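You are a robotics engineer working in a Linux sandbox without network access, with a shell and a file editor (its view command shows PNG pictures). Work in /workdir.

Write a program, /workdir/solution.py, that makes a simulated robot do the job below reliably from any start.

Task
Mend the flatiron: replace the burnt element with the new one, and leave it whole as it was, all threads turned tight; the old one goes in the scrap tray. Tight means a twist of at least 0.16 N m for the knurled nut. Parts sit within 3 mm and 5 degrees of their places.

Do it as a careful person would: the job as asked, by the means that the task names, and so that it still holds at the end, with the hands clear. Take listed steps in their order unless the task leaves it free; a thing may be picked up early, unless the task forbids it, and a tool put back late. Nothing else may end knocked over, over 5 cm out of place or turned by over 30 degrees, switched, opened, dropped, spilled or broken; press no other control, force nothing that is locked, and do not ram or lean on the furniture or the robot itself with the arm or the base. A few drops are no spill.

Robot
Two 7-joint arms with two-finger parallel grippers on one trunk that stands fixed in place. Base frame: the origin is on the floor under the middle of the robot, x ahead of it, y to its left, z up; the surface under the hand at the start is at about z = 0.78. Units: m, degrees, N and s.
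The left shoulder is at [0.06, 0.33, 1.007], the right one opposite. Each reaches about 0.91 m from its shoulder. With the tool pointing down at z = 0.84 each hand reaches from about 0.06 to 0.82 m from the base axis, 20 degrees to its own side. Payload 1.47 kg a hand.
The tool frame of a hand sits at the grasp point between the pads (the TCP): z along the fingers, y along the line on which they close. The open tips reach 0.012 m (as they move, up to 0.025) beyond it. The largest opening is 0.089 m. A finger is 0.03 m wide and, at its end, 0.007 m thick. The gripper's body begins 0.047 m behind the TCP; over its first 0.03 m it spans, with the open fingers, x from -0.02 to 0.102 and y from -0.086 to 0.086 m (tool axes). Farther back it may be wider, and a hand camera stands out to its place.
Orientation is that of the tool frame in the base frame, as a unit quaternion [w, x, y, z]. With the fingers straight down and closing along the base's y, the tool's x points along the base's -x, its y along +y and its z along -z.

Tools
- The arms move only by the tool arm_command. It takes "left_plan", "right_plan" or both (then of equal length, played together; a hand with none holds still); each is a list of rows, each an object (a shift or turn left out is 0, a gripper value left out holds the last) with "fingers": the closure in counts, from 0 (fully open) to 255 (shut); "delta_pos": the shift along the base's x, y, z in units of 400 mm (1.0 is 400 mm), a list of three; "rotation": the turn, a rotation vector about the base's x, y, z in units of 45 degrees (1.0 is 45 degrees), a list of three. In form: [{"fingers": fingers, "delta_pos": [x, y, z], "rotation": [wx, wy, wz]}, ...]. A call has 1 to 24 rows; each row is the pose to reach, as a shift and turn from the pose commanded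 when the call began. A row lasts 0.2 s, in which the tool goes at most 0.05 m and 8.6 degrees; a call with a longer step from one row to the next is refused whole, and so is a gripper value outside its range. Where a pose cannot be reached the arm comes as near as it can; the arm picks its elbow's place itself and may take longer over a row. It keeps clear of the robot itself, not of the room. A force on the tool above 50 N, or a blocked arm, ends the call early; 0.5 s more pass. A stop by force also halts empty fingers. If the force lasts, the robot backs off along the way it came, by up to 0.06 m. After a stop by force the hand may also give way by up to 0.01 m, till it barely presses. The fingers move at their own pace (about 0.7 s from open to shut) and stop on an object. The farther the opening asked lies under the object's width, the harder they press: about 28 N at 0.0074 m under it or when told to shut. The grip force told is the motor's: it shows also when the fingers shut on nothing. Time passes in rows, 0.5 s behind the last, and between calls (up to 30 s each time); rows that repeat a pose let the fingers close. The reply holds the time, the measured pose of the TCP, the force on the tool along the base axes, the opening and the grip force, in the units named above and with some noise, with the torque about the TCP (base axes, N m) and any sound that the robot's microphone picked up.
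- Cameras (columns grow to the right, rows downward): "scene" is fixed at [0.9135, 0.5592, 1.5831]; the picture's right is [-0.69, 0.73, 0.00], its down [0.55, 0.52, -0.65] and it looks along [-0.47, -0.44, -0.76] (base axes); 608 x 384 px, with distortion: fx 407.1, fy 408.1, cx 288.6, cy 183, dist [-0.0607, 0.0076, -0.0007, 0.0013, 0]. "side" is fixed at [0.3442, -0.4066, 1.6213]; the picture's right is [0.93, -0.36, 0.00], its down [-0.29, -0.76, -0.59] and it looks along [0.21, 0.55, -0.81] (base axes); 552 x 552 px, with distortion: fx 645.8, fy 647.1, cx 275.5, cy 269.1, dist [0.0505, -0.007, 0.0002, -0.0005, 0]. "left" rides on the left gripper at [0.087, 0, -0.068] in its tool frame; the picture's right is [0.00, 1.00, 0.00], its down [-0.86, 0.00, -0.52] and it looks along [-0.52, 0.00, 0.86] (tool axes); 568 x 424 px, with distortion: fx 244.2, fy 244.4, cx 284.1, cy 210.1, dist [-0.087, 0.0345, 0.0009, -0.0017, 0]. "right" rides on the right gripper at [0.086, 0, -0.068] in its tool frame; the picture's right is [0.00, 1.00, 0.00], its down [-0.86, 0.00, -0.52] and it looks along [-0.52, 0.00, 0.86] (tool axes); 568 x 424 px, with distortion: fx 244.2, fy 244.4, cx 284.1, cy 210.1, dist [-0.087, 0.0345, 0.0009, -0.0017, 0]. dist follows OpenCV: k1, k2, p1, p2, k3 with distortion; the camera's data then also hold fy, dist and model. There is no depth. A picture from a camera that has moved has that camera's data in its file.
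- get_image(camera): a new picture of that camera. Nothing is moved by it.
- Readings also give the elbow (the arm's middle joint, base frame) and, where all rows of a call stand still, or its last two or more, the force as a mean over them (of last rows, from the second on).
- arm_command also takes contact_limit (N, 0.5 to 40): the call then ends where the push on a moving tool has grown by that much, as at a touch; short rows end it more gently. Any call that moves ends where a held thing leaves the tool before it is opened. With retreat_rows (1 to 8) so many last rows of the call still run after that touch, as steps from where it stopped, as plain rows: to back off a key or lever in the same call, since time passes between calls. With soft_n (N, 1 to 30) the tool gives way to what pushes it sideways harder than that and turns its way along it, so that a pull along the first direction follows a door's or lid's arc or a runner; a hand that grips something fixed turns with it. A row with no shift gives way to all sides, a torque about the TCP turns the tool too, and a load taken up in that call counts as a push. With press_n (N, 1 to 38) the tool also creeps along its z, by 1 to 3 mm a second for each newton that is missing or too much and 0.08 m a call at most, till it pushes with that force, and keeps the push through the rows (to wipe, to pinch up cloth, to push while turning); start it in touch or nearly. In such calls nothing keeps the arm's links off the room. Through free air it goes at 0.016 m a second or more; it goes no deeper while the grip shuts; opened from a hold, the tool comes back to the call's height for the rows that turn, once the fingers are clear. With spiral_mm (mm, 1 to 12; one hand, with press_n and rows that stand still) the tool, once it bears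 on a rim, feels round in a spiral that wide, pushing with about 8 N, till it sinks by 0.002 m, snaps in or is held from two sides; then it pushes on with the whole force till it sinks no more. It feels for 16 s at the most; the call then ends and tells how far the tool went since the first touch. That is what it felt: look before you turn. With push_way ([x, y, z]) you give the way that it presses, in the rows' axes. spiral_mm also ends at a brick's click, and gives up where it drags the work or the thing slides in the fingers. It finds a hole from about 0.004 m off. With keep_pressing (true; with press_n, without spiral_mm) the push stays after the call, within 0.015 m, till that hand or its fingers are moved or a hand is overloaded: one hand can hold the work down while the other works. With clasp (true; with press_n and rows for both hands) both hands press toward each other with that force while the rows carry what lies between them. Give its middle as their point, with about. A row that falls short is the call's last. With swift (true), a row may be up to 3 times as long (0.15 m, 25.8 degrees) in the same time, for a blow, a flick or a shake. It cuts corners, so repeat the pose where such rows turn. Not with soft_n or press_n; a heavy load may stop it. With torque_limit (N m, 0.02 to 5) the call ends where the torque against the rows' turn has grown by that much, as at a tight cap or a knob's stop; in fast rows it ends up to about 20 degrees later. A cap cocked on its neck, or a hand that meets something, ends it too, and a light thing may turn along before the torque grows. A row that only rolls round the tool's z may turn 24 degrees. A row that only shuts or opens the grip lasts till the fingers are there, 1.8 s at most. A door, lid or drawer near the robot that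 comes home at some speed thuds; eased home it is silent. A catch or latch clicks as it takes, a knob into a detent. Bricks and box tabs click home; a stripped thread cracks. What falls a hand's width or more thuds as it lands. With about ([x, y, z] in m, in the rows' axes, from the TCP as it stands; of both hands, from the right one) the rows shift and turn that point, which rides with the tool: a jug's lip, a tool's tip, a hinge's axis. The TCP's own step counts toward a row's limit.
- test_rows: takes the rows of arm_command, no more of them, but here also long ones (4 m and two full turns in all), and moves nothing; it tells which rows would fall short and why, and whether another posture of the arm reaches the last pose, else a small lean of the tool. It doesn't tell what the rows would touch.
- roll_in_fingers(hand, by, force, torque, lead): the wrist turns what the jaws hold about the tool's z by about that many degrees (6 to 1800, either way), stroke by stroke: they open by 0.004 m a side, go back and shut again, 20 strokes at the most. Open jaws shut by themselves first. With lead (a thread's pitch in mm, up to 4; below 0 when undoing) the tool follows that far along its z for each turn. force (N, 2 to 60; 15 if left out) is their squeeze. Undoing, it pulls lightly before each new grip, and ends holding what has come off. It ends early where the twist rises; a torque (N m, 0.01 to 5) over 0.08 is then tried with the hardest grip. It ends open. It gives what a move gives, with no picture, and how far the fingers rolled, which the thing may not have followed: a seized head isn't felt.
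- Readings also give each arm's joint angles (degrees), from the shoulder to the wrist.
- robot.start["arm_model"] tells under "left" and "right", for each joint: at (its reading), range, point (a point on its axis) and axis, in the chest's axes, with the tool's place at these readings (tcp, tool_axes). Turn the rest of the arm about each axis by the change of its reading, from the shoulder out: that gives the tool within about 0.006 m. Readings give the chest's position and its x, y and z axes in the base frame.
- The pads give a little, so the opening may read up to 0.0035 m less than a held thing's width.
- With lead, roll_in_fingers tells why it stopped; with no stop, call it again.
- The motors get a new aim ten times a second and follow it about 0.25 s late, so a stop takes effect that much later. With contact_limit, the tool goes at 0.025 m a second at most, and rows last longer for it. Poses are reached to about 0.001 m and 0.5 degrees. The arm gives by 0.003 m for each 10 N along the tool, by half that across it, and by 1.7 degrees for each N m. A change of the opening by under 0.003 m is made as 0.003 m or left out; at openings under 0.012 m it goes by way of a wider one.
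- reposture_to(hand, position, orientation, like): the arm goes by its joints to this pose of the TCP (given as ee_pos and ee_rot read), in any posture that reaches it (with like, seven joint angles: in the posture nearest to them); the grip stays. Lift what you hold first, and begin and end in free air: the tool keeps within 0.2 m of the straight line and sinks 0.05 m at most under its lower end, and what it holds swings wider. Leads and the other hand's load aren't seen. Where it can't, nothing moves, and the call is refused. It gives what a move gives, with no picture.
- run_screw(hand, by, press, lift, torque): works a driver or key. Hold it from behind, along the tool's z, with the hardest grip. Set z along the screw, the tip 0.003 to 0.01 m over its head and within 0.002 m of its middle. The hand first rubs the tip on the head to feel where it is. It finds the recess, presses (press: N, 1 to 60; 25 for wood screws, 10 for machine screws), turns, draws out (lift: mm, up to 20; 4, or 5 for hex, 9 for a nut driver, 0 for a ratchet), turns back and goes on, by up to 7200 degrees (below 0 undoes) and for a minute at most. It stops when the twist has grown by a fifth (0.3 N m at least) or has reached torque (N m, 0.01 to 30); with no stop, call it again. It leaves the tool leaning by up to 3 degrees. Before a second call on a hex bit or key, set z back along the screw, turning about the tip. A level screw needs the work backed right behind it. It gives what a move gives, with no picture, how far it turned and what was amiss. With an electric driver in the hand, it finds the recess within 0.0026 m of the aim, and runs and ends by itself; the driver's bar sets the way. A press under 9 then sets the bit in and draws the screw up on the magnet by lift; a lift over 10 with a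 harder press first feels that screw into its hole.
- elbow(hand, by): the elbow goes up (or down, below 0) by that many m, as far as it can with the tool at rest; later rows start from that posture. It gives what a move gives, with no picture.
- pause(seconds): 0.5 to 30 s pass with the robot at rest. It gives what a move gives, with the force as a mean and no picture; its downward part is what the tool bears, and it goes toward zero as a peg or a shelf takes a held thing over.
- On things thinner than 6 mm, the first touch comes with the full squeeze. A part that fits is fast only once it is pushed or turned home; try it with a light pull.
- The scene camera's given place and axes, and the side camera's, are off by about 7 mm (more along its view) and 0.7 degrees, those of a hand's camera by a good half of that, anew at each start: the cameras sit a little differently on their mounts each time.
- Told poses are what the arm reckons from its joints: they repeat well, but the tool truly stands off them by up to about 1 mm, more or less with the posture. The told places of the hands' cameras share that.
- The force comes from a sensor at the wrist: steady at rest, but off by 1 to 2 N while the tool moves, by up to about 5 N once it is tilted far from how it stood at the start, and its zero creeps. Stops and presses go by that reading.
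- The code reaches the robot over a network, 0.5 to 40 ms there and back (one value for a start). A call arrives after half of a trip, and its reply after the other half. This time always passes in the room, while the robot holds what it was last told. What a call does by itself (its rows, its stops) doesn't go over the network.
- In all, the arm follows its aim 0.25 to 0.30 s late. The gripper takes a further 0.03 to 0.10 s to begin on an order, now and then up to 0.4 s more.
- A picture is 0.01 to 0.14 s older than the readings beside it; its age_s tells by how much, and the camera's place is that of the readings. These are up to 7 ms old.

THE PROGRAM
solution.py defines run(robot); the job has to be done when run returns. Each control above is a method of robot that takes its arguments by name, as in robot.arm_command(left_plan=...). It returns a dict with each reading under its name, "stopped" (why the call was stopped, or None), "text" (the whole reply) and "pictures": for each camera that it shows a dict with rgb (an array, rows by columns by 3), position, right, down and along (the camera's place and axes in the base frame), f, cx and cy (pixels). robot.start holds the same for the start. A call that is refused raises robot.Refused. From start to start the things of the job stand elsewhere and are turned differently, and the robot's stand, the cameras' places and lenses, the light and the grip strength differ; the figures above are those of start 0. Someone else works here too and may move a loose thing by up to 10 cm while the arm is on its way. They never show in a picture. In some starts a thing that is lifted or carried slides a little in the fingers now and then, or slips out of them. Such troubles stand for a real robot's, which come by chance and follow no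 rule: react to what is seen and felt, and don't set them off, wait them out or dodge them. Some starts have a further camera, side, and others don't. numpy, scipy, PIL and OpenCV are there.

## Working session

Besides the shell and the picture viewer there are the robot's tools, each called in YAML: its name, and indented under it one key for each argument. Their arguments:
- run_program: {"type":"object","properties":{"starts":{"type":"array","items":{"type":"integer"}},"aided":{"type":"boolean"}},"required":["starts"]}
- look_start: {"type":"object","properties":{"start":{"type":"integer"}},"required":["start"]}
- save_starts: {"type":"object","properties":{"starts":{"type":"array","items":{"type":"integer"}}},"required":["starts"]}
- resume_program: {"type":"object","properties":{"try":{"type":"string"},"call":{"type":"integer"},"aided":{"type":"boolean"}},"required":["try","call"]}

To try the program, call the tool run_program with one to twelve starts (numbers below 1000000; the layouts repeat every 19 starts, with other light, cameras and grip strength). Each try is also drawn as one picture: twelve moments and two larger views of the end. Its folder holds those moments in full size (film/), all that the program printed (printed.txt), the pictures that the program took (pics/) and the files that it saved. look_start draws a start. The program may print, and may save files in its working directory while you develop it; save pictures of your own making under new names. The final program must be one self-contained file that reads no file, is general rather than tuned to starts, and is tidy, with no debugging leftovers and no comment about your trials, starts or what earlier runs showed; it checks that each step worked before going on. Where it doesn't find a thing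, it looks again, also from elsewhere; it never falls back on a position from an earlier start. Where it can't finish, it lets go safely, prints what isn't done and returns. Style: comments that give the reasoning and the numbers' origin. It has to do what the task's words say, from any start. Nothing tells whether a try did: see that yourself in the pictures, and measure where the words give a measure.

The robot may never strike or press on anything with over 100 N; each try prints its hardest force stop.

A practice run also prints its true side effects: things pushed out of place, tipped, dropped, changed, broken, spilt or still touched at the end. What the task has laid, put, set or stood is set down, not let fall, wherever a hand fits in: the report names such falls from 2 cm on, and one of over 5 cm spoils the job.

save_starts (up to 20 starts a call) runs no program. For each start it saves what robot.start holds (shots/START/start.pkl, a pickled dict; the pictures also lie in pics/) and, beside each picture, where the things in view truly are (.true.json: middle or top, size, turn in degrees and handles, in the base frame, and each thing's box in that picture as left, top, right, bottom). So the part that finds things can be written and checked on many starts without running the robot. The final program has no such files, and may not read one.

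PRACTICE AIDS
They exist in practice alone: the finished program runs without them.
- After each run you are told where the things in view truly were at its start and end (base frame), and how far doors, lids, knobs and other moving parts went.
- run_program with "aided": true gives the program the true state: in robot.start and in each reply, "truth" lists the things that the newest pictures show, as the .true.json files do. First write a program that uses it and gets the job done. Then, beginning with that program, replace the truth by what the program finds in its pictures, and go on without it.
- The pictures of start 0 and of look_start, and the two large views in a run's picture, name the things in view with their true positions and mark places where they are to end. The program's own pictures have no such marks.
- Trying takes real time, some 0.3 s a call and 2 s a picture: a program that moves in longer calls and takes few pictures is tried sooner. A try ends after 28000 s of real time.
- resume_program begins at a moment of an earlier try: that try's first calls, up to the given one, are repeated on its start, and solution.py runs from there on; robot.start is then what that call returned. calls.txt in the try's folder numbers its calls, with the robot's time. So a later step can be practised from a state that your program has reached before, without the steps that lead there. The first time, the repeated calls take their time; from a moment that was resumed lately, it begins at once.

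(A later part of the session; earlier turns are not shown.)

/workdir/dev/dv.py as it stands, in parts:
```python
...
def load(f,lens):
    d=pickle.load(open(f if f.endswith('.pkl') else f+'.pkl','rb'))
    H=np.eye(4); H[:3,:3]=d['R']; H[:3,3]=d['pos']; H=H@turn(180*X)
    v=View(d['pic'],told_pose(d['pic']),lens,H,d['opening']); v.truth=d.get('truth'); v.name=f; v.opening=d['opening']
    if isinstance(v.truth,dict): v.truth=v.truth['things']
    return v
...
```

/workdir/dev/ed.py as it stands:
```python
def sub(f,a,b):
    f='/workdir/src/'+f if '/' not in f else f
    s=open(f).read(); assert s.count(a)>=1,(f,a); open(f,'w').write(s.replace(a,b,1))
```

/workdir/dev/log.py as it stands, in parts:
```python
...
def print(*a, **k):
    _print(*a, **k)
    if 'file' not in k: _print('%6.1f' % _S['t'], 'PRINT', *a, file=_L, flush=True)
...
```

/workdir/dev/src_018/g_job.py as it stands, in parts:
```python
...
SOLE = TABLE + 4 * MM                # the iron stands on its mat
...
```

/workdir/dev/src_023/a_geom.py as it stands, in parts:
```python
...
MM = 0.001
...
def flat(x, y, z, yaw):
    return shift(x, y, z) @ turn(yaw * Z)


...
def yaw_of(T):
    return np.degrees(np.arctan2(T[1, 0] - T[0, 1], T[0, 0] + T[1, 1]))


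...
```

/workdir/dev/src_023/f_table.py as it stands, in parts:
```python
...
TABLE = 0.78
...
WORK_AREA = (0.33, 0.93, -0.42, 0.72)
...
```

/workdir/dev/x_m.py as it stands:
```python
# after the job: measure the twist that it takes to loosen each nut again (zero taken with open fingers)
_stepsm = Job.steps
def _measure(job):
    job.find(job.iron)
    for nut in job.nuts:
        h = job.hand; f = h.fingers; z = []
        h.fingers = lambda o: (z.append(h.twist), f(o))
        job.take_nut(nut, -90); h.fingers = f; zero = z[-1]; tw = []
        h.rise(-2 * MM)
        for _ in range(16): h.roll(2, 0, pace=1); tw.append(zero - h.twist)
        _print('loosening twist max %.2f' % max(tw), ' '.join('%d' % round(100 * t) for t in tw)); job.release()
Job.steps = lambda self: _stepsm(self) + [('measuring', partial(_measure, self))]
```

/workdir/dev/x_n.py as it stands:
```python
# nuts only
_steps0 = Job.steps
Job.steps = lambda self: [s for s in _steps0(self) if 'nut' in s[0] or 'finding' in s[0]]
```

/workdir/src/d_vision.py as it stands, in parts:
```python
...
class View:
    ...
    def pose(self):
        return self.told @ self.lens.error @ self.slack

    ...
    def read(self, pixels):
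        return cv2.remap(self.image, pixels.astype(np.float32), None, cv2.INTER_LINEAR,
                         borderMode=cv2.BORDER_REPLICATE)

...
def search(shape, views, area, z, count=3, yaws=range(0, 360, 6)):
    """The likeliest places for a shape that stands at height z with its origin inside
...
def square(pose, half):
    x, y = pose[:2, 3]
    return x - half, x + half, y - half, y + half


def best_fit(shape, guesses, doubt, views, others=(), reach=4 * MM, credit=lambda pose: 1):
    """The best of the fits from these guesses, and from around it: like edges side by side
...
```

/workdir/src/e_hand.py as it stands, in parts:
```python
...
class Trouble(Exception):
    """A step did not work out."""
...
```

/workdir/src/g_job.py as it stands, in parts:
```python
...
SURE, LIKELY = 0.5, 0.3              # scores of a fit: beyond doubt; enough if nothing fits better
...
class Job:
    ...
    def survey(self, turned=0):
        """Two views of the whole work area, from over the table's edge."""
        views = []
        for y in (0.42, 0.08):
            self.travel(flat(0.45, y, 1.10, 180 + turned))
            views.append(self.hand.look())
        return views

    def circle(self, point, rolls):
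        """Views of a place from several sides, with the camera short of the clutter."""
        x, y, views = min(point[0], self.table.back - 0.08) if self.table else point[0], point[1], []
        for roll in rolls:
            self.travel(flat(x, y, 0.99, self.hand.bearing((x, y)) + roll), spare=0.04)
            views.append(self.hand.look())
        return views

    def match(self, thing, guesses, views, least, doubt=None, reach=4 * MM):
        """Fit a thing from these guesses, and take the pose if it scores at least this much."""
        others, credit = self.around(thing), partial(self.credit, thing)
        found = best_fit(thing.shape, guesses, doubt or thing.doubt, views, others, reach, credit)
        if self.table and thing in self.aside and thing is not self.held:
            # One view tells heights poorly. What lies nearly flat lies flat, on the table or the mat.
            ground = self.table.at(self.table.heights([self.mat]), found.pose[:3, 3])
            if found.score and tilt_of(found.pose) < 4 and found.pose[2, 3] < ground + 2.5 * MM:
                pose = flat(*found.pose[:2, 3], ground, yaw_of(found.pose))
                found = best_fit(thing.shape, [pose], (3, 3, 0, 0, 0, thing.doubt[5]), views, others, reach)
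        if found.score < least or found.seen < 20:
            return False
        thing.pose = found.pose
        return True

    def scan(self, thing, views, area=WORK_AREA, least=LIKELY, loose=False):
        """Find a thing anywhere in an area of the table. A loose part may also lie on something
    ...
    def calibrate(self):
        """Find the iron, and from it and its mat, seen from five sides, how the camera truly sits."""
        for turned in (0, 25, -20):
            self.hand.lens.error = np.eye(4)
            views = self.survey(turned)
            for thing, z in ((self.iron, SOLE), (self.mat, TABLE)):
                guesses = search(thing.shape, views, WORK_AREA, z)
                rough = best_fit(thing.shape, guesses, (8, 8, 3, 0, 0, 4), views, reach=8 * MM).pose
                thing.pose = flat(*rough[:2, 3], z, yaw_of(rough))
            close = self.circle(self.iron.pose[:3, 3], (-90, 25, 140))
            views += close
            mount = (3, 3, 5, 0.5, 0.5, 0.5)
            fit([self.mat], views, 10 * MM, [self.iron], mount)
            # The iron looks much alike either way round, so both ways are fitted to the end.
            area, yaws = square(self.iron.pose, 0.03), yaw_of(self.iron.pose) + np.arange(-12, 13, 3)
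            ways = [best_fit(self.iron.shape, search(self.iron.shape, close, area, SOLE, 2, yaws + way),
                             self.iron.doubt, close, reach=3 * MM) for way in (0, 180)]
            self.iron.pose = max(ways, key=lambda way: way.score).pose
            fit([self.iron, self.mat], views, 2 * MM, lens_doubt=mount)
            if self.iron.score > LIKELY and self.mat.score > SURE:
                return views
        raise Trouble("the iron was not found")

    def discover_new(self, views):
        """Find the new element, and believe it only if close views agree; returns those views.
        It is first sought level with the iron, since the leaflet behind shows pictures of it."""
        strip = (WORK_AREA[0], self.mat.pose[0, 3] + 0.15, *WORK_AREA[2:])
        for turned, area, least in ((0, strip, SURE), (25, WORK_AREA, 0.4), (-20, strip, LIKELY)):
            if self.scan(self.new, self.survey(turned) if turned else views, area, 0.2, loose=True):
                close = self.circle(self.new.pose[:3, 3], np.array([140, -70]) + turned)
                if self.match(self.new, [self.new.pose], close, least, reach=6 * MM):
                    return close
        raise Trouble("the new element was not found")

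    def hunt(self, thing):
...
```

View /workdir/v/a.png

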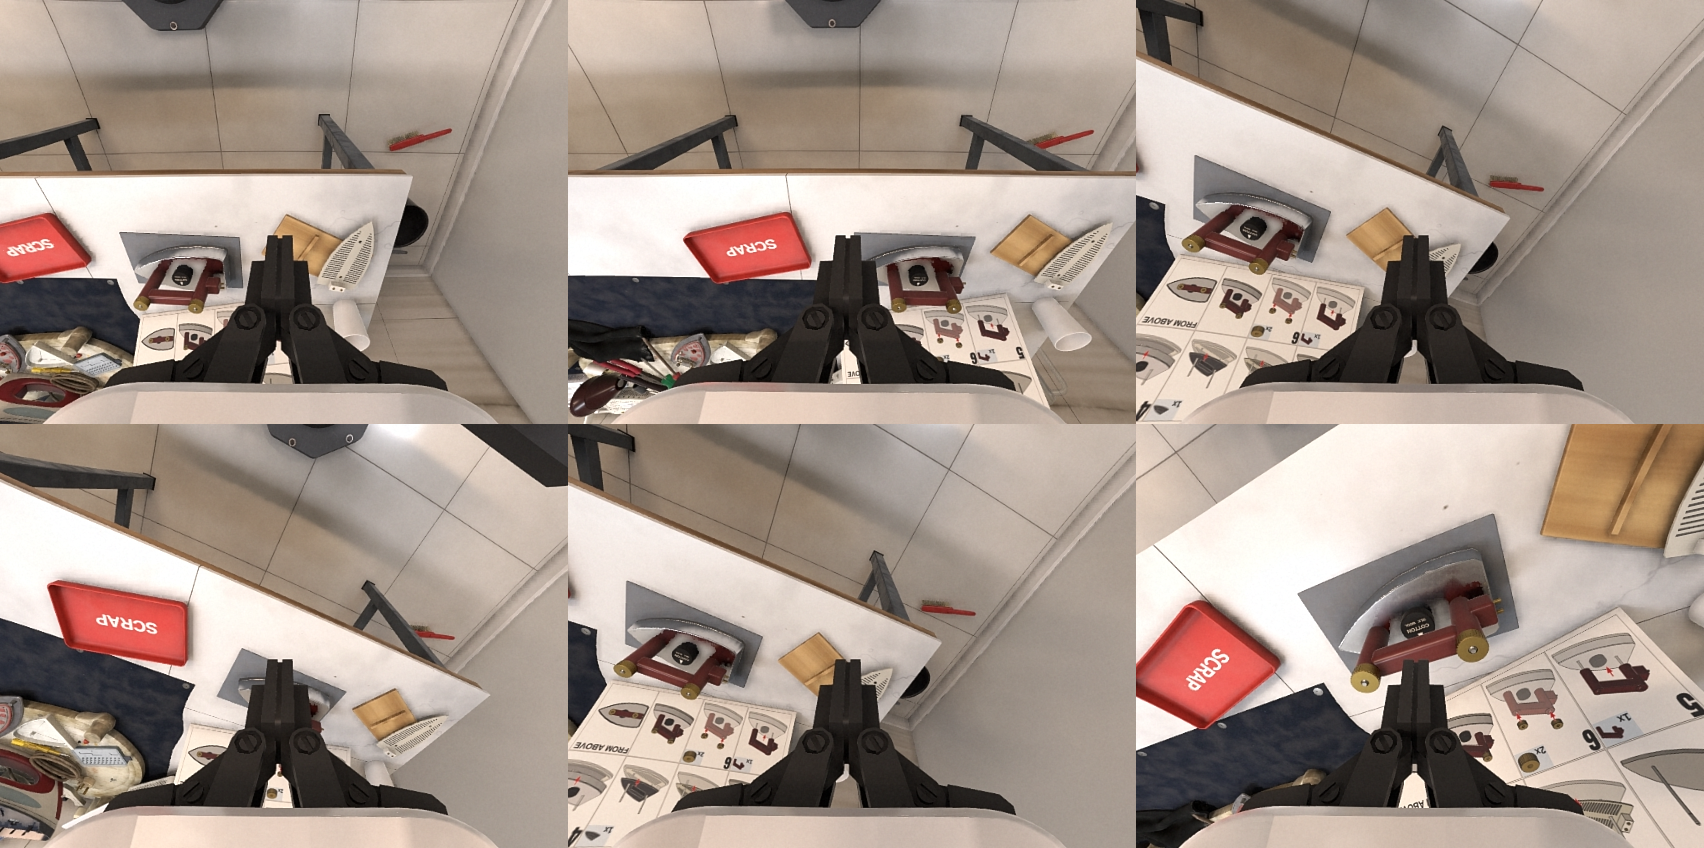

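```bash
cd /workdir && for r in runs/02[456]_start*; do echo -n "${r:5} "; awk '/FIT mat/&&!m{m=1; printf "mat %s %s | ", $7,$11} /FIT new element/{printf "%s%s s%s n%s; ", $5,$6,$9,$13} /RELEASE/{exit}' $r/log.txt; echo; done; python3 - <<'P'
import pickle,glob,numpy as np
seen={}
for r in sorted(glob.glob('/workdir/runs/0[12]*_start*')):
    s=int(r.split('start')[1])%19
    if s in seen: continue
    try: T=[u for n in (1,2,3) for u in pickle.load(open(r+'/v%03d.pkl'%n,'rb'))['truth']]
    except Exception: continue
    g=lambda n:([u['centre'] for u in T if n in u['name'] and 'centre' in u]+[None])[0]
    if g('mat') and g('new element'): seen[s]=1; print(s,'mat',g('mat')[:2],'new-mat',np.round(np.subtract(g('new element'),g('mat'))[:2],3),'leaflet-mat',g('leaflet') and np.round(np.subtract(g('leaflet'),g('mat'))[:2],3))
P
```

```text
024_start1012 mat score seen | [1,2] s0.46 n518; [6,7] s0.66 n537; 
024_start1013 mat score seen | [1,2] s0.56 n365; [6,7] s0.79 n551; 
024_start1014 mat score seen | [1,2] s0.73 n417; [6,7] s0.79 n561; 
024_start1015 mat score seen | [1,2] s0.68 n539; [6,7] s0.77 n541; 
024_start1016 mat score seen | [1,2] s0.81 n551; [6,7] s0.82 n543; 
024_start1017 mat score seen | [1,2] s0.70 n331; [6,7] s0.82 n554; 
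024_start1018 mat score seen | [1,2] s0.72 n410; [6,7] s0.79 n552; 
024_start1019 mat score seen | [1,2] s0.82 n561; [6,7] s0.83 n553; 
024_start1020 mat score seen | [1,2] s0.72 n561; [6,7] s0.72 n560; 
024_start1021 mat score seen | [1,2] s0.69 n549; [6,7] s0.75 n544; 
024_start1022 mat score seen | [1,2] s0.67 n499; [6,7] s0.73 n559; 
024_start1023 mat score seen | [1,2] s0.67 n563; [6,7] s0.70 n560; 
025_start1026 mat score seen | [1,2] s0.72 n551; [6,7] s0.74 n553; 
025_start1027 mat score seen | [6,7] s0.77 n560; [11,12] s0.78 n546; 
025_start1028 mat score seen | [6,7] s0.44 n255; [11,12] s0.26 n545; [13,14] s0.53 n250; [15,16] s0.57 n33; 
025_start1029 mat score seen | [1,2] s0.76 n560; [6,7] s0.75 n560; 
025_start1030 mat score seen | [1,2] s0.77 n480; [6,7] s0.76 n561; 
025_start1031 mat score seen | [1,2] s0.77 n549; [6,7] s0.80 n547; 
025_start1032 mat score seen | [1,2] s0.23 n285; [6,7] s0.07 n529; [8,9] s0.19 n264; [10,11] s0.43 n393; [12,13] s0.64 n545; 
025_start1033 mat score seen | [1,2] s0.82 n378; [6,7] s0.84 n561; 
025_start1034 mat score seen | [1,2] s0.51 n535; [6,7] s0.72 n541; 
025_start1035 mat score seen | [1,2] s0.71 n535; [6,7] s0.76 n543; 
025_start1036 mat score seen | [1,2] s0.62 n315; [6,7] s0.79 n553; 
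025_start1037 mat score seen | [1,2] s0.77 n412; [6,7] s0.82 n550; 
026_start1026 mat score seen | [1,2] s0.72 n551; [6,7] s0.74 n553; 
026_start1031 mat score seen | [1,2] s0.77 n550; [6,7] s0.80 n547; 
026_start1035 mat score seen | [1,2] s0.72 n535; [6,7] s0.76 n543; 
026_start1036 mat score seen | [1,2] s0.63 n315; [6,7] s0.78 n553; 
0 mat [0.539, 0.17] new-mat [-0.05   0.234] leaflet-mat [0.281 0.097]
1 mat [0.667, 0.179] new-mat [-0.058  0.247] leaflet-mat [0.253 0.088]
10 mat [0.707, 0.108] new-mat [-0.01  0.32] leaflet-mat [0.313 0.059]
13 mat [0.59, 0.087] new-mat [-0.025  0.272] leaflet-mat [0.28 0.08]
2 mat [0.731, 0.202] new-mat [-0.029  0.356] leaflet-mat [0.239 0.065]
5 mat [0.641, 0.145] new-mat [0.    0.244] leaflet-mat [0.279 0.072]
6 mat [0.712, 0.124] new-mat [0.025 0.251] leaflet-mat [0.308 0.093]
7 mat [0.611, 0.102] new-mat [0.04  0.336] leaflet-mat [0.309 0.065]
11 mat [0.523, 0.102] new-mat [0.096 0.303] leaflet-mat [0.347 0.065]
3 mat [0.607, 0.152] new-mat [-0.053  0.258] leaflet-mat [0.263 0.065]
4 mat [0.624, 0.218] new-mat [-0.04   0.259] leaflet-mat [0.296 0.049]
8 mat [0.641, 0.2] new-mat [-0.026  0.316] leaflet-mat [0.279 0.067]
9 mat [0.586, 0.191] new-mat [0.006 0.295] leaflet-mat [0.284 0.076]
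12 mat [0.584, 0.15] new-mat [0.018 0.372] leaflet-mat [0.286 0.067]
14 mat [0.572, 0.194] new-mat [-0.005  0.323] leaflet-mat [0.298 0.073]
15 mat [0.664, 0.079] new-mat [-0.001  0.359] leaflet-mat [0.306 0.088]
16 mat [0.503, 0.144] new-mat [0.053 0.212] leaflet-mat [0.317 0.073]
17 mat [0.683, 0.251] new-mat [0.    0.275] leaflet-mat [0.287 0.066]
18 mat [0.603, 0.23] new-mat [0.027 0.335] leaflet-mat [0.317 0.087]
```

```bash
cd /workdir && for s in 1027 1032; do awk '/RELEASE/{exit} {print}' runs/025_start$s/log.txt | grep -v " \. \|look" | cut -c1-200; done; python3 - <<'P'
import pickle,cv2,numpy as np
g=lambda s,n:cv2.imdecode(pickle.load(open('runs/025_start%d/v%03d.pkl'%(s,n),'rb'))['pic']['rgb'],1)[...,::-1]
ims=[g(1032,1),g(1032,2),g(1032,12),g(1027,1),g(1027,2),g(1027,3)]
cv2.imwrite('v/a.png',np.vstack([np.hstack(ims[:3]),np.hstack(ims[3:])]))
P
cat src/c_parts.py
```

```text
   4.4  CALIBRATE
  19.9    FIT iron [1, 2] g3 score 0.70 tone 0.56 seen 1074 (664.8 183.4 791.5 | -80.3 0.0 0.0) ERR [-0.6 -4.9  7.5] yaw 0.7 tilt 0
  19.9    FIT mat [1, 2] g3 score 0.31 tone 0.55 seen 201 (547.5 163.4 784.1 | 90.0 0.0 0.0) ERR [-119.5  -15.6    4.1] yaw 171.0 tilt 0
  45.7    FIT iron [3, 4, 5] g2 score 0.34 tone 0.61 seen 1546 (665.4 188.1 784.2 | -80.8 0.0 0.0) ERR [-0.1 -0.3  0.2] yaw 0.2 tilt 0
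  45.7    FIT iron [3, 4, 5] g2 score 0.25 tone 0.58 seen 1507 (668.2 189.6 784.1 | 99.7 0.0 0.0) ERR [-0.4 20.   0.1] yaw -179.3 tilt 0
  63.7    FIT iron [6, 7] g3 score 0.66 tone 0.68 seen 879 (667.4 184.2 792.0 | -80.2 0.0 0.0) ERR [ 2.  -4.2  8. ] yaw 0.8 tilt 0
  63.7    FIT mat [6, 7] g3 score 0.77 tone 0.70 seen 179 (670.6 173.9 787.0 | 99.6 0.0 0.0) ERR [ 3.6 -5.1  7. ] yaw -179.4 tilt 0
  88.7    FIT iron [8, 9, 10] g2 score 0.56 tone 0.61 seen 1554 (666.0 188.9 784.2 | -80.5 0.0 0.0) ERR [0.6 0.5 0.2] yaw 0.5 tilt 0
  88.7    FIT iron [8, 9, 10] g2 score 0.45 tone 0.57 seen 1548 (665.8 188.8 784.2 | 99.7 0.0 0.0) ERR [-2.8 19.2  0.2] yaw -179.3 tilt 0
  88.7    => lens (2.6 -4.3 5.6 | 0.1 0.4 -0.1) iron (665.6 188.7 784.2 | -80.5 0.0 0.0) 0.61 0.90 ERR [0.2 0.3 0.2] yaw 0.5 tilt 0 cpu 41.0
  88.7  FIT scrap tray [6, 7] g4 score 0.56 tone 0.50 seen 103 (629.4 -99.6 780.0 | -78.0 0.0 0.0) ERR [ 1.4  0.4 -0. ] yaw 2.0 tilt 0
  88.7  FIT new element [6, 7] g23 score 0.77 tone 0.88 seen 560 (616.2 422.8 792.0 | 139.0 -4.3 -3.7) ERR [ 0.9  1.6 -0.4] yaw -0.2 tilt 6
 126.8  FIT new element [11, 12] g1 score 0.78 tone 0.85 seen 546 (615.2 422.1 792.1 | 139.1 -4.5 -4.7) ERR [-0.2  0.8 -0.3] yaw -0.1 tilt 6
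   4.2  CALIBRATE
  19.6    FIT iron [1, 2] g3 score 0.48 tone 0.50 seen 829 (710.7 130.6 787.9 | -99.2 0.0 0.0) ERR [-2.8 -2.8  3.9] yaw 0.8 tilt 0
  19.6    FIT mat [1, 2] g3 score 0.70 tone 0.78 seen 172 (711.0 122.0 783.3 | -100.4 0.0 0.0) ERR [-1.  -2.   3.3] yaw -0.4 tilt 0
  41.4    FIT iron [3, 4, 5] g2 score 0.44 tone 0.69 seen 1457 (712.8 134.9 784.1 | -100.2 0.0 0.0) ERR [-0.8  1.6  0.1] yaw -0.2 tilt 0
  41.4    FIT iron [3, 4, 5] g2 score 0.36 tone 0.68 seen 1425 (712.8 134.9 784.1 | 79.6 0.0 0.0) ERR [ 2.6 20.3  0.1] yaw 179.6 tilt 0
  41.4    => lens (1.6 2.6 3.0 | -0.2 0.2 0.4) iron (712.8 134.9 784.1 | -100.1 0.0 0.0) 0.45 0.81 ERR [-0.9  1.6  0.1] yaw -0.1 tilt 0 cpu 16.1
  41.4  FIT scrap tray [1, 2] g4 score 0.75 tone 0.50 seen 132 (744.7 -145.3 780.0 | -89.9 0.0 0.0) ERR [3.7 6.7 0. ] yaw 0.1 tilt 0
  41.4  FIT new element [1, 2] g23 score 0.23 tone 0.70 seen 285 (519.4 -205.1 809.0 | -89.6 -22.8 1.6) ERR [-217.8 -584.9   15.7] yaw 36.7 tilt 0
  81.2  FIT new element [6, 7] g1 score 0.07 tone 0.68 seen 529 (521.8 -205.8 808.1 | -90.1 -22.4 -0.5) ERR [-215.2 -585.6   14.7] yaw 35.8 tilt 0
  90.4  FIT new element [8, 9] g23 score 0.19 tone 0.80 seen 264 (518.0 -206.3 815.7 | -83.3 0.1 -5.2) ERR [-217.2 -589.6   19.6] yaw 42.7 tilt 0
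 130.3  FIT new element [10, 11] g23 score 0.43 tone 0.75 seen 393 (737.8 382.4 799.6 | -126.3 -0.5 -1.0) ERR [-4.   0.6  3.7] yaw -0.3 tilt 0
 163.7  FIT new element [12, 13] g1 score 0.64 tone 0.83 seen 545 (740.9 382.6 796.9 | -126.2 -0.2 -0.5) ERR [-1.   0.7  0.9] yaw -0.2 tilt 0

# ---------------------------------------------------------------- the parts
# Sizes in mm, as they measure in the hand camera. A part's origin lies midway between its
# two holes, on its underside, with x toward the nose. Colours are shares of the table's white.

STUDS = (-50, 50)


def outline(inset=0.0, heel=-90.0):
    """The sole's outline, drawn in all round and cut off at the heel; the parts above share it."""
    side = np.array([[-90, 44], [-83.8, 49.8], [-60, 53.4], [-30, 53.9], [4.5, 50.5], [34, 43.2],
                     [63.4, 31], [89, 16.4], [108.5, 2]])
    lines = ConvexHull(np.r_[side, side * [1, -1]]).equations + [0, 0, inset]
    return HalfspaceIntersection(np.r_[lines, [[-1, 0, heel]]], np.zeros(2)).intersections


def make_base():
    shape = Shape("base").solid(prism(outline(), 0, 8), creases=1)
    for x in STUDS:
        shape.solid(prism(disc(x, 0, 2.6, 12), 8, 118), weight=0.4)
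    return shape.colour((0.8, 0.8, 0.8), [(-85, 25), (-85, -25), (-40, 50), (-40, -50), (103, 0)], 8)


def make_element(name, colour, burnt):
    rim = outline(6.8)
    side = np.array(sorted(rim[rim[:, 1] > 0].tolist()))
    shape = Shape(name).solid(prism(rim, 0, 2.5))
    shape.solid(prism(box(-80.9, -66.2, -16.8, 16.8), 2.5, 16), creases=1)
    for x in STUDS:
        shape.mark(disc(x, 0, 3.2, 12), 2.5, DARK, 3)
    for y in (-1, 1):
        shape.mark(disc(-74, 9 * y, 3, 8), 16.5, weight=1.5)
        for x in -59.3 + 5.52 * np.arange(25):  # the turns of the wire, a little aslant
            end = np.interp(x, *side.T) - 5.5
            slant = 0.03 * (end - 9)
            if not (burnt and y < 0 and -12 < x < 22):  # where the scorch covers them
                shape.mark([[x + slant, 9 * y], [x - slant, end * y]], 2.5, LINE, 0.25, closed=False)
    return shape.colour(colour, [(-72, 30), (-72, -30), (-25, 0), (0, 0), (25, 0), (80, 0)], 2.5)


def make_plate():
    shape = Shape("pressure plate").solid(prism(outline(8.8, heel=-62), 0, 6), DARK)
    shape.solid(prism(box(-34.4, 34.4, -6.3, 6.3), 6, 20.3), weight=0.3, creases=1)
    for x in STUDS:
        shape.mark(disc(x, 0, 3.3, 12), 6, weight=2)
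    spots = [(x, y) for x in (-50, -15, 20) for y in (-30, 30)] + [(70, 0)]
    return shape.colour((0.35, 0.34, 0.34), spots, 6)


def make_hood():
    shell = np.r_[level(outline(0.3), 0), level(outline(2.6), 23), level(outline(3.9), 26)]
    shape = Shape("hood").solid(shell, weight=0.7).solid(prism(disc(0, 0, 18.9), 26, 40), DARK)
    for x in STUDS:
        shape.mark(disc(x, 0, 3.3, 12), 26, weight=2)
    return shape.colour((0.33, 0.33, 0.34), disc(0, 0, 15, 6), 40)


def make_handle():
    shape = Shape("handle", 3)
    for x in STUDS:
        shape.solid(prism(disc(x, 0, 12.9), 0, 70), creases=1).mark(disc(x, 0, 5, 12), 70, DARK, 2)
    shape.solid(np.r_[prism(box(-45, 45, -11.3, 11.3), 53, 66), prism(box(-45, 45, -8.5, 8.5), 50, 68.7)])
    shape.solid(prism(box(-81, -55, -11.6, 11.6), 15, 37.6))  # the socket, and its two pins
    for y in (-6, 6):
        shape.solid(prism(disc(y, 26.4, 2, 8), -89.7, -78)[:, [2, 0, 1]])
    red = (0.52, 0.24, 0.24)
    return shape.colour(red, [(-25, 0), (0, 0), (25, 0)], 69).colour(red, [(-73, 0)], 37.6)


def make_nut():
    shape = Shape("nut", 2).solid(prism(disc(0, 0, 12.95), 0, 12), creases=1)
    shape.mark(disc(0, 0, 3.6, 12), 12, weight=1.5)
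    for radius, count, z in ((8.5, 6, 11.9), (12.8, 12, 6), (8.5, 6, 0.1)):  # any side may lie uppermost
        shape.colour((0.62, 0.52, 0.24), disc(0, 0, radius, count), z)
    return shape


def make_tray():
    shape = Shape("scrap tray", 8).solid(prism(box(-117.5, 117.5, -67.5, 67.5), 0, 22))
    spots = [(x, y) for x in (-95, -50, 0, 50, 95) for y in (-45, 45)]
    return shape.colour((0.85, 0.27, 0.26), spots, 4)


def make_mat():
    shape = Shape("mat", 8).solid(prism(box(-124.7, 124.7, -74.7, 74.7), 0, 4), DARK)
    spots = [(x, y) for x in (-115, -40, 40, 115) for y in (-66, 66)]
    return shape.colour((0.5, 0.52, 0.55), spots, 4)


BASE, PLATE, HOOD, HANDLE, NUT = make_base(), make_plate(), make_hood(), make_handle(), make_nut()
NEW = make_element("new element", (0.85, 0.84, 0.75), burnt=False)
BURNT = make_element("burnt element", (0.52, 0.39, 0.29), burnt=True)
TRAY, MAT = make_tray(), make_mat()
```

View /workdir/v/a.png

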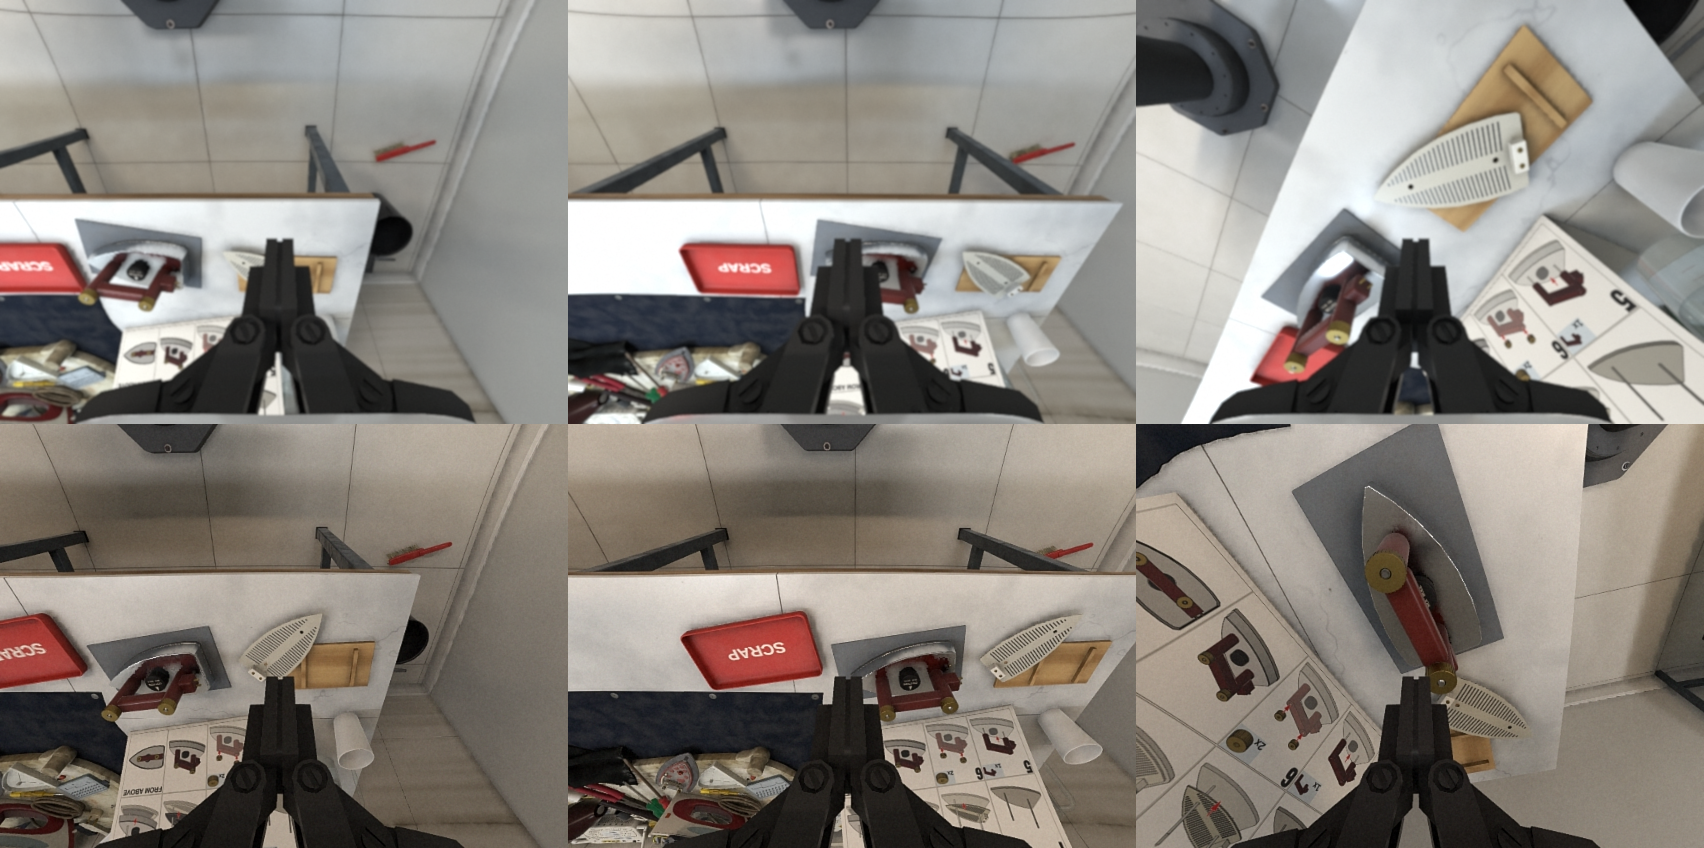

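```bash
cd /workdir && nproc; free -g | head -2; ls runs | sed 's/_start.*//' | uniq -c | tr '\n' ' '; for r in runs/0{17,18,19,20,21,22}_*; do [ -f $r/v005.pkl ] && echo -n "${r:5} "; done; sed -n 1,200p src/b_shape.py | head -60
```

```text
2
               total        used        free      shared  buff/cache   available
Mem:               3           0           3           0           0           3
      1 002       1 003       1 004       1 005       1 006       1 007       1 008       1 009      12 010       4 011       4 012       4 013       1 014       4 015       4 016       8 017      12 018      12 019       1 020      12 021      12 022      12 023      12 024      12 025       4 026 017_start11 017_start2 017_start3 017_start4 017_start5 017_start6 017_start8 017_start9 018_start190 018_start191 018_start197 018_start200 018_start202 018_start203 018_start204 018_start205 018_start206 018_start207 018_start208 018_start211 019_start0 019_start1 019_start11 019_start12 019_start13 019_start14 019_start16 019_start3 019_start4 019_start7 019_start8 019_start9 021_start1 021_start11 021_start12 021_start14 021_start16 021_start190 021_start200 021_start203 021_start207 021_start3 021_start4 021_start8 022_start380 022_start382 022_start385 022_start386 022_start387 022_start389 022_start390 022_start391 022_start394 022_start395 022_start397 022_start398 
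# ---------------------------------------------------------------- edge models

EDGE, DARK, LINE = range(3)  # kinds of edge: any step; darker inside; a thin dark line


def box(x0, x1, y0, y1):
    return np.array([[x0, y0], [x1, y0], [x1, y1], [x0, y1]], float)


def disc(x, y, radius, corners=24):
    a = np.linspace(0, 2 * np.pi, corners, endpoint=False)
    return np.c_[x + radius * np.cos(a), y + radius * np.sin(a)]


def level(outline, z):
    return np.c_[outline, np.full(len(outline), z)]


def prism(outline, z0, z1, top=None):
    return np.r_[level(outline, z0), level(outline if top is None else top, z1)]


def planes_of(points):
    return np.unique(ConvexHull(points).equations.round(7), axis=0)


def hidden_by(solids, points, eye):
    """Which points have one of these convex solids (lists of planes) between them and the eye."""
    rays = eye - points
    starts = points + 0.4 * MM * unit(rays)
    hidden = np.zeros(len(points), bool)
    for planes in solids:
        outside = starts @ planes[:, :3].T + planes[:, 3]
        slope = rays @ planes[:, :3].T
        t = -outside / np.where(np.abs(slope) < 1e-12, 1e-12, slope)
        enters = np.where(slope < 0, t, 0).max(axis=1, initial=0)
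        leaves = np.where(slope >= 0, t, 1).min(axis=1, initial=1)
        hidden |= enters < leaves
    return hidden


class Shape:
    """Convex solids and surface marks, given in mm, kept as points along their edges."""

    def __init__(self, name, spacing=4.0):
        self.name, self.spacing = name, spacing
        self.solids, self.hulls = [], []
        self.samples = np.zeros((0, 18))
        self.patches = []

    @property
    def corners(self):
        return np.concatenate(self.hulls)

    def _edge(self, a, b, faces, outward, crease, kind, weight):
        length = norm(b - a)
        count = max(1, round(length / self.spacing))
        at = a + np.outer((np.arange(count) + 0.5) / count, b - a)
        rest = np.r_[(b - a) / length, faces[0], faces[1], outward, crease, kind,
```

```bash
cd /workdir && python3 - <<'P'
import sys; sys.path.insert(0,'dev')
from ed import sub
f='src/g_job.py'
sub(f,'''            for thing, z in ((self.iron, SOLE), (self.mat, TABLE)):
                guesses = search(thing.shape, views, WORK_AREA, z)
                rough = best_fit(thing.shape, guesses, (8, 8, 3, 0, 0, 4), views, reach=8 * MM).pose
                thing.pose = flat(*rough[:2, 3], z, yaw_of(rough))
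''','''            area = WORK_AREA
            for thing, z in ((self.iron, SOLE), (self.mat, TABLE)):
                guesses = search(thing.shape, views, area, z)
                rough = best_fit(thing.shape, guesses, (8, 8, 3, 0, 0, 4), views, reach=8 * MM).pose
                thing.pose = flat(*rough[:2, 3], z, yaw_of(rough))
                area = square(thing.pose, 0.04)  # the mat lies under the iron
''')
sub(f,'''        """Find the new element, and believe it only if close views agree; returns those views.
        It is first sought level with the iron, since the leaflet behind shows pictures of it."""
        strip = (WORK_AREA[0], self.mat.pose[0, 3] + 0.15, *WORK_AREA[2:])
        for turned, area, least in ((0, strip, SURE), (25, WORK_AREA, 0.4), (-20, strip, LIKELY)):
            if self.scan(self.new, self.survey(turned) if turned else views, area, 0.2, loose=True):
                close = self.circle(self.new.pose[:3, 3], np.array([140, -70]) + turned)
                if self.match(self.new, [self.new.pose], close, least, reach=6 * MM):
                    return close
        raise Trouble("the new element was not found")
''','''        """Find the new element, and believe it only if close views agree; returns the views taken.

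        It is pale and small from afar, so nearer views beside the iron are added one by one.
        It is sought about level with the iron, since the leaflet behind shows pictures of it."""
        (x, y), nearer = self.mat.pose[:2, 3], []
        strip = (x - 0.2, x + 0.16, *WORK_AREA[2:])
        for beside, turned, least in ((0.3, 0, SURE), (0.4, 30, 0.4), (-0.3, -30, 0.4), (0.2, 15, LIKELY)):
            nearer += self.circle((x - 0.03, y + beside), [140 - turned])
            if self.scan(self.new, views + nearer, strip, 0.2, loose=True):
                place = min(self.new.pose[0, 3], x + 0.08), self.new.pose[1, 3]
                close = self.circle(place, np.array([140, -70]) + turned)
                if self.match(self.new, [self.new.pose], close, least, reach=6 * MM, seen=200):
                    return nearer + close
        raise Trouble("the new element was not found")
''')
sub(f,'''    def match(self, thing, guesses, views, least, doubt=None, reach=4 * MM):
        """Fit a thing from these guesses, and take the pose if it scores at least this much."""''','''    def match(self, thing, guesses, views, least, doubt=None, reach=4 * MM, seen=20):
        """Fit a thing from these guesses, and take the pose if its score and its count of edge
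        points in view are at least these."""''')
sub(f,"found.seen < 20:","found.seen < seen:")
P
cat > dev/x_p.py <<'E'
# finding stage only
Job.steps = lambda self: [("finding", self.prepare)]
E
cat > dev/pp.sh <<'E'
#!/bin/bash
# summary of the finding stage
for r in runs/$1_start*; do s=${r#*start}; echo -n "$s L$((s%19)) "; python3 - $r <<'P'
import sys,re
L=open(sys.argv[1]+'/log.txt').read().split('\n'); o=[]
for l in L:
    if 'TRANSFER' in l: break
    m=re.search(r'FIT (mat|scrap tray|new element) \[.*\] g\d+ score (\S+) tone \S+ seen (\d+) .*?(ERR \[(.*)\])',l)
    if m: o.append('%s %s/%s e%.0f'%(m[1][:3],m[2],m[3],max(abs(float(x)) for x in m[5].split()[:2])))
    m=re.search(r'=> lens .*\) (\S+) (\S+) ERR \[(.*)\] yaw (\S+)',l)
    if m: o.append('CAL %s %s e%.1f y%s'%(m[1],m[2],max(abs(float(x)) for x in m[3].split()[:2]),m[4]))
    m=re.search(r'=> front (\S+) left (\S+).*cpu (\S+)',l)
    if m: o.append('f%s l%s cpu%s'%m.groups())
    if 'Stopped' in l: o.append(l[:70])
print(' | '.join(o))
P
done
E
chmod +x dev/pp.sh; ./build.sh && python3 dev/smoke.py 1 | tail -3; ./build.sh dev dev/x_n.py dev/x_m.py
```

```text
1633 lines
Stopped: there is no room on the table for the parts. Not done: finding the things, taking off the nut, taking off the nut, taking off the handle, taking off the hood, taking off the pressure plate, scrapping the burnt element, fitting the new element, fitting the pressure plate, fitting the hood, fitting the handle, screwing a nut on, screwing a nut on.
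31.299999999999997 9
1730 lines
```

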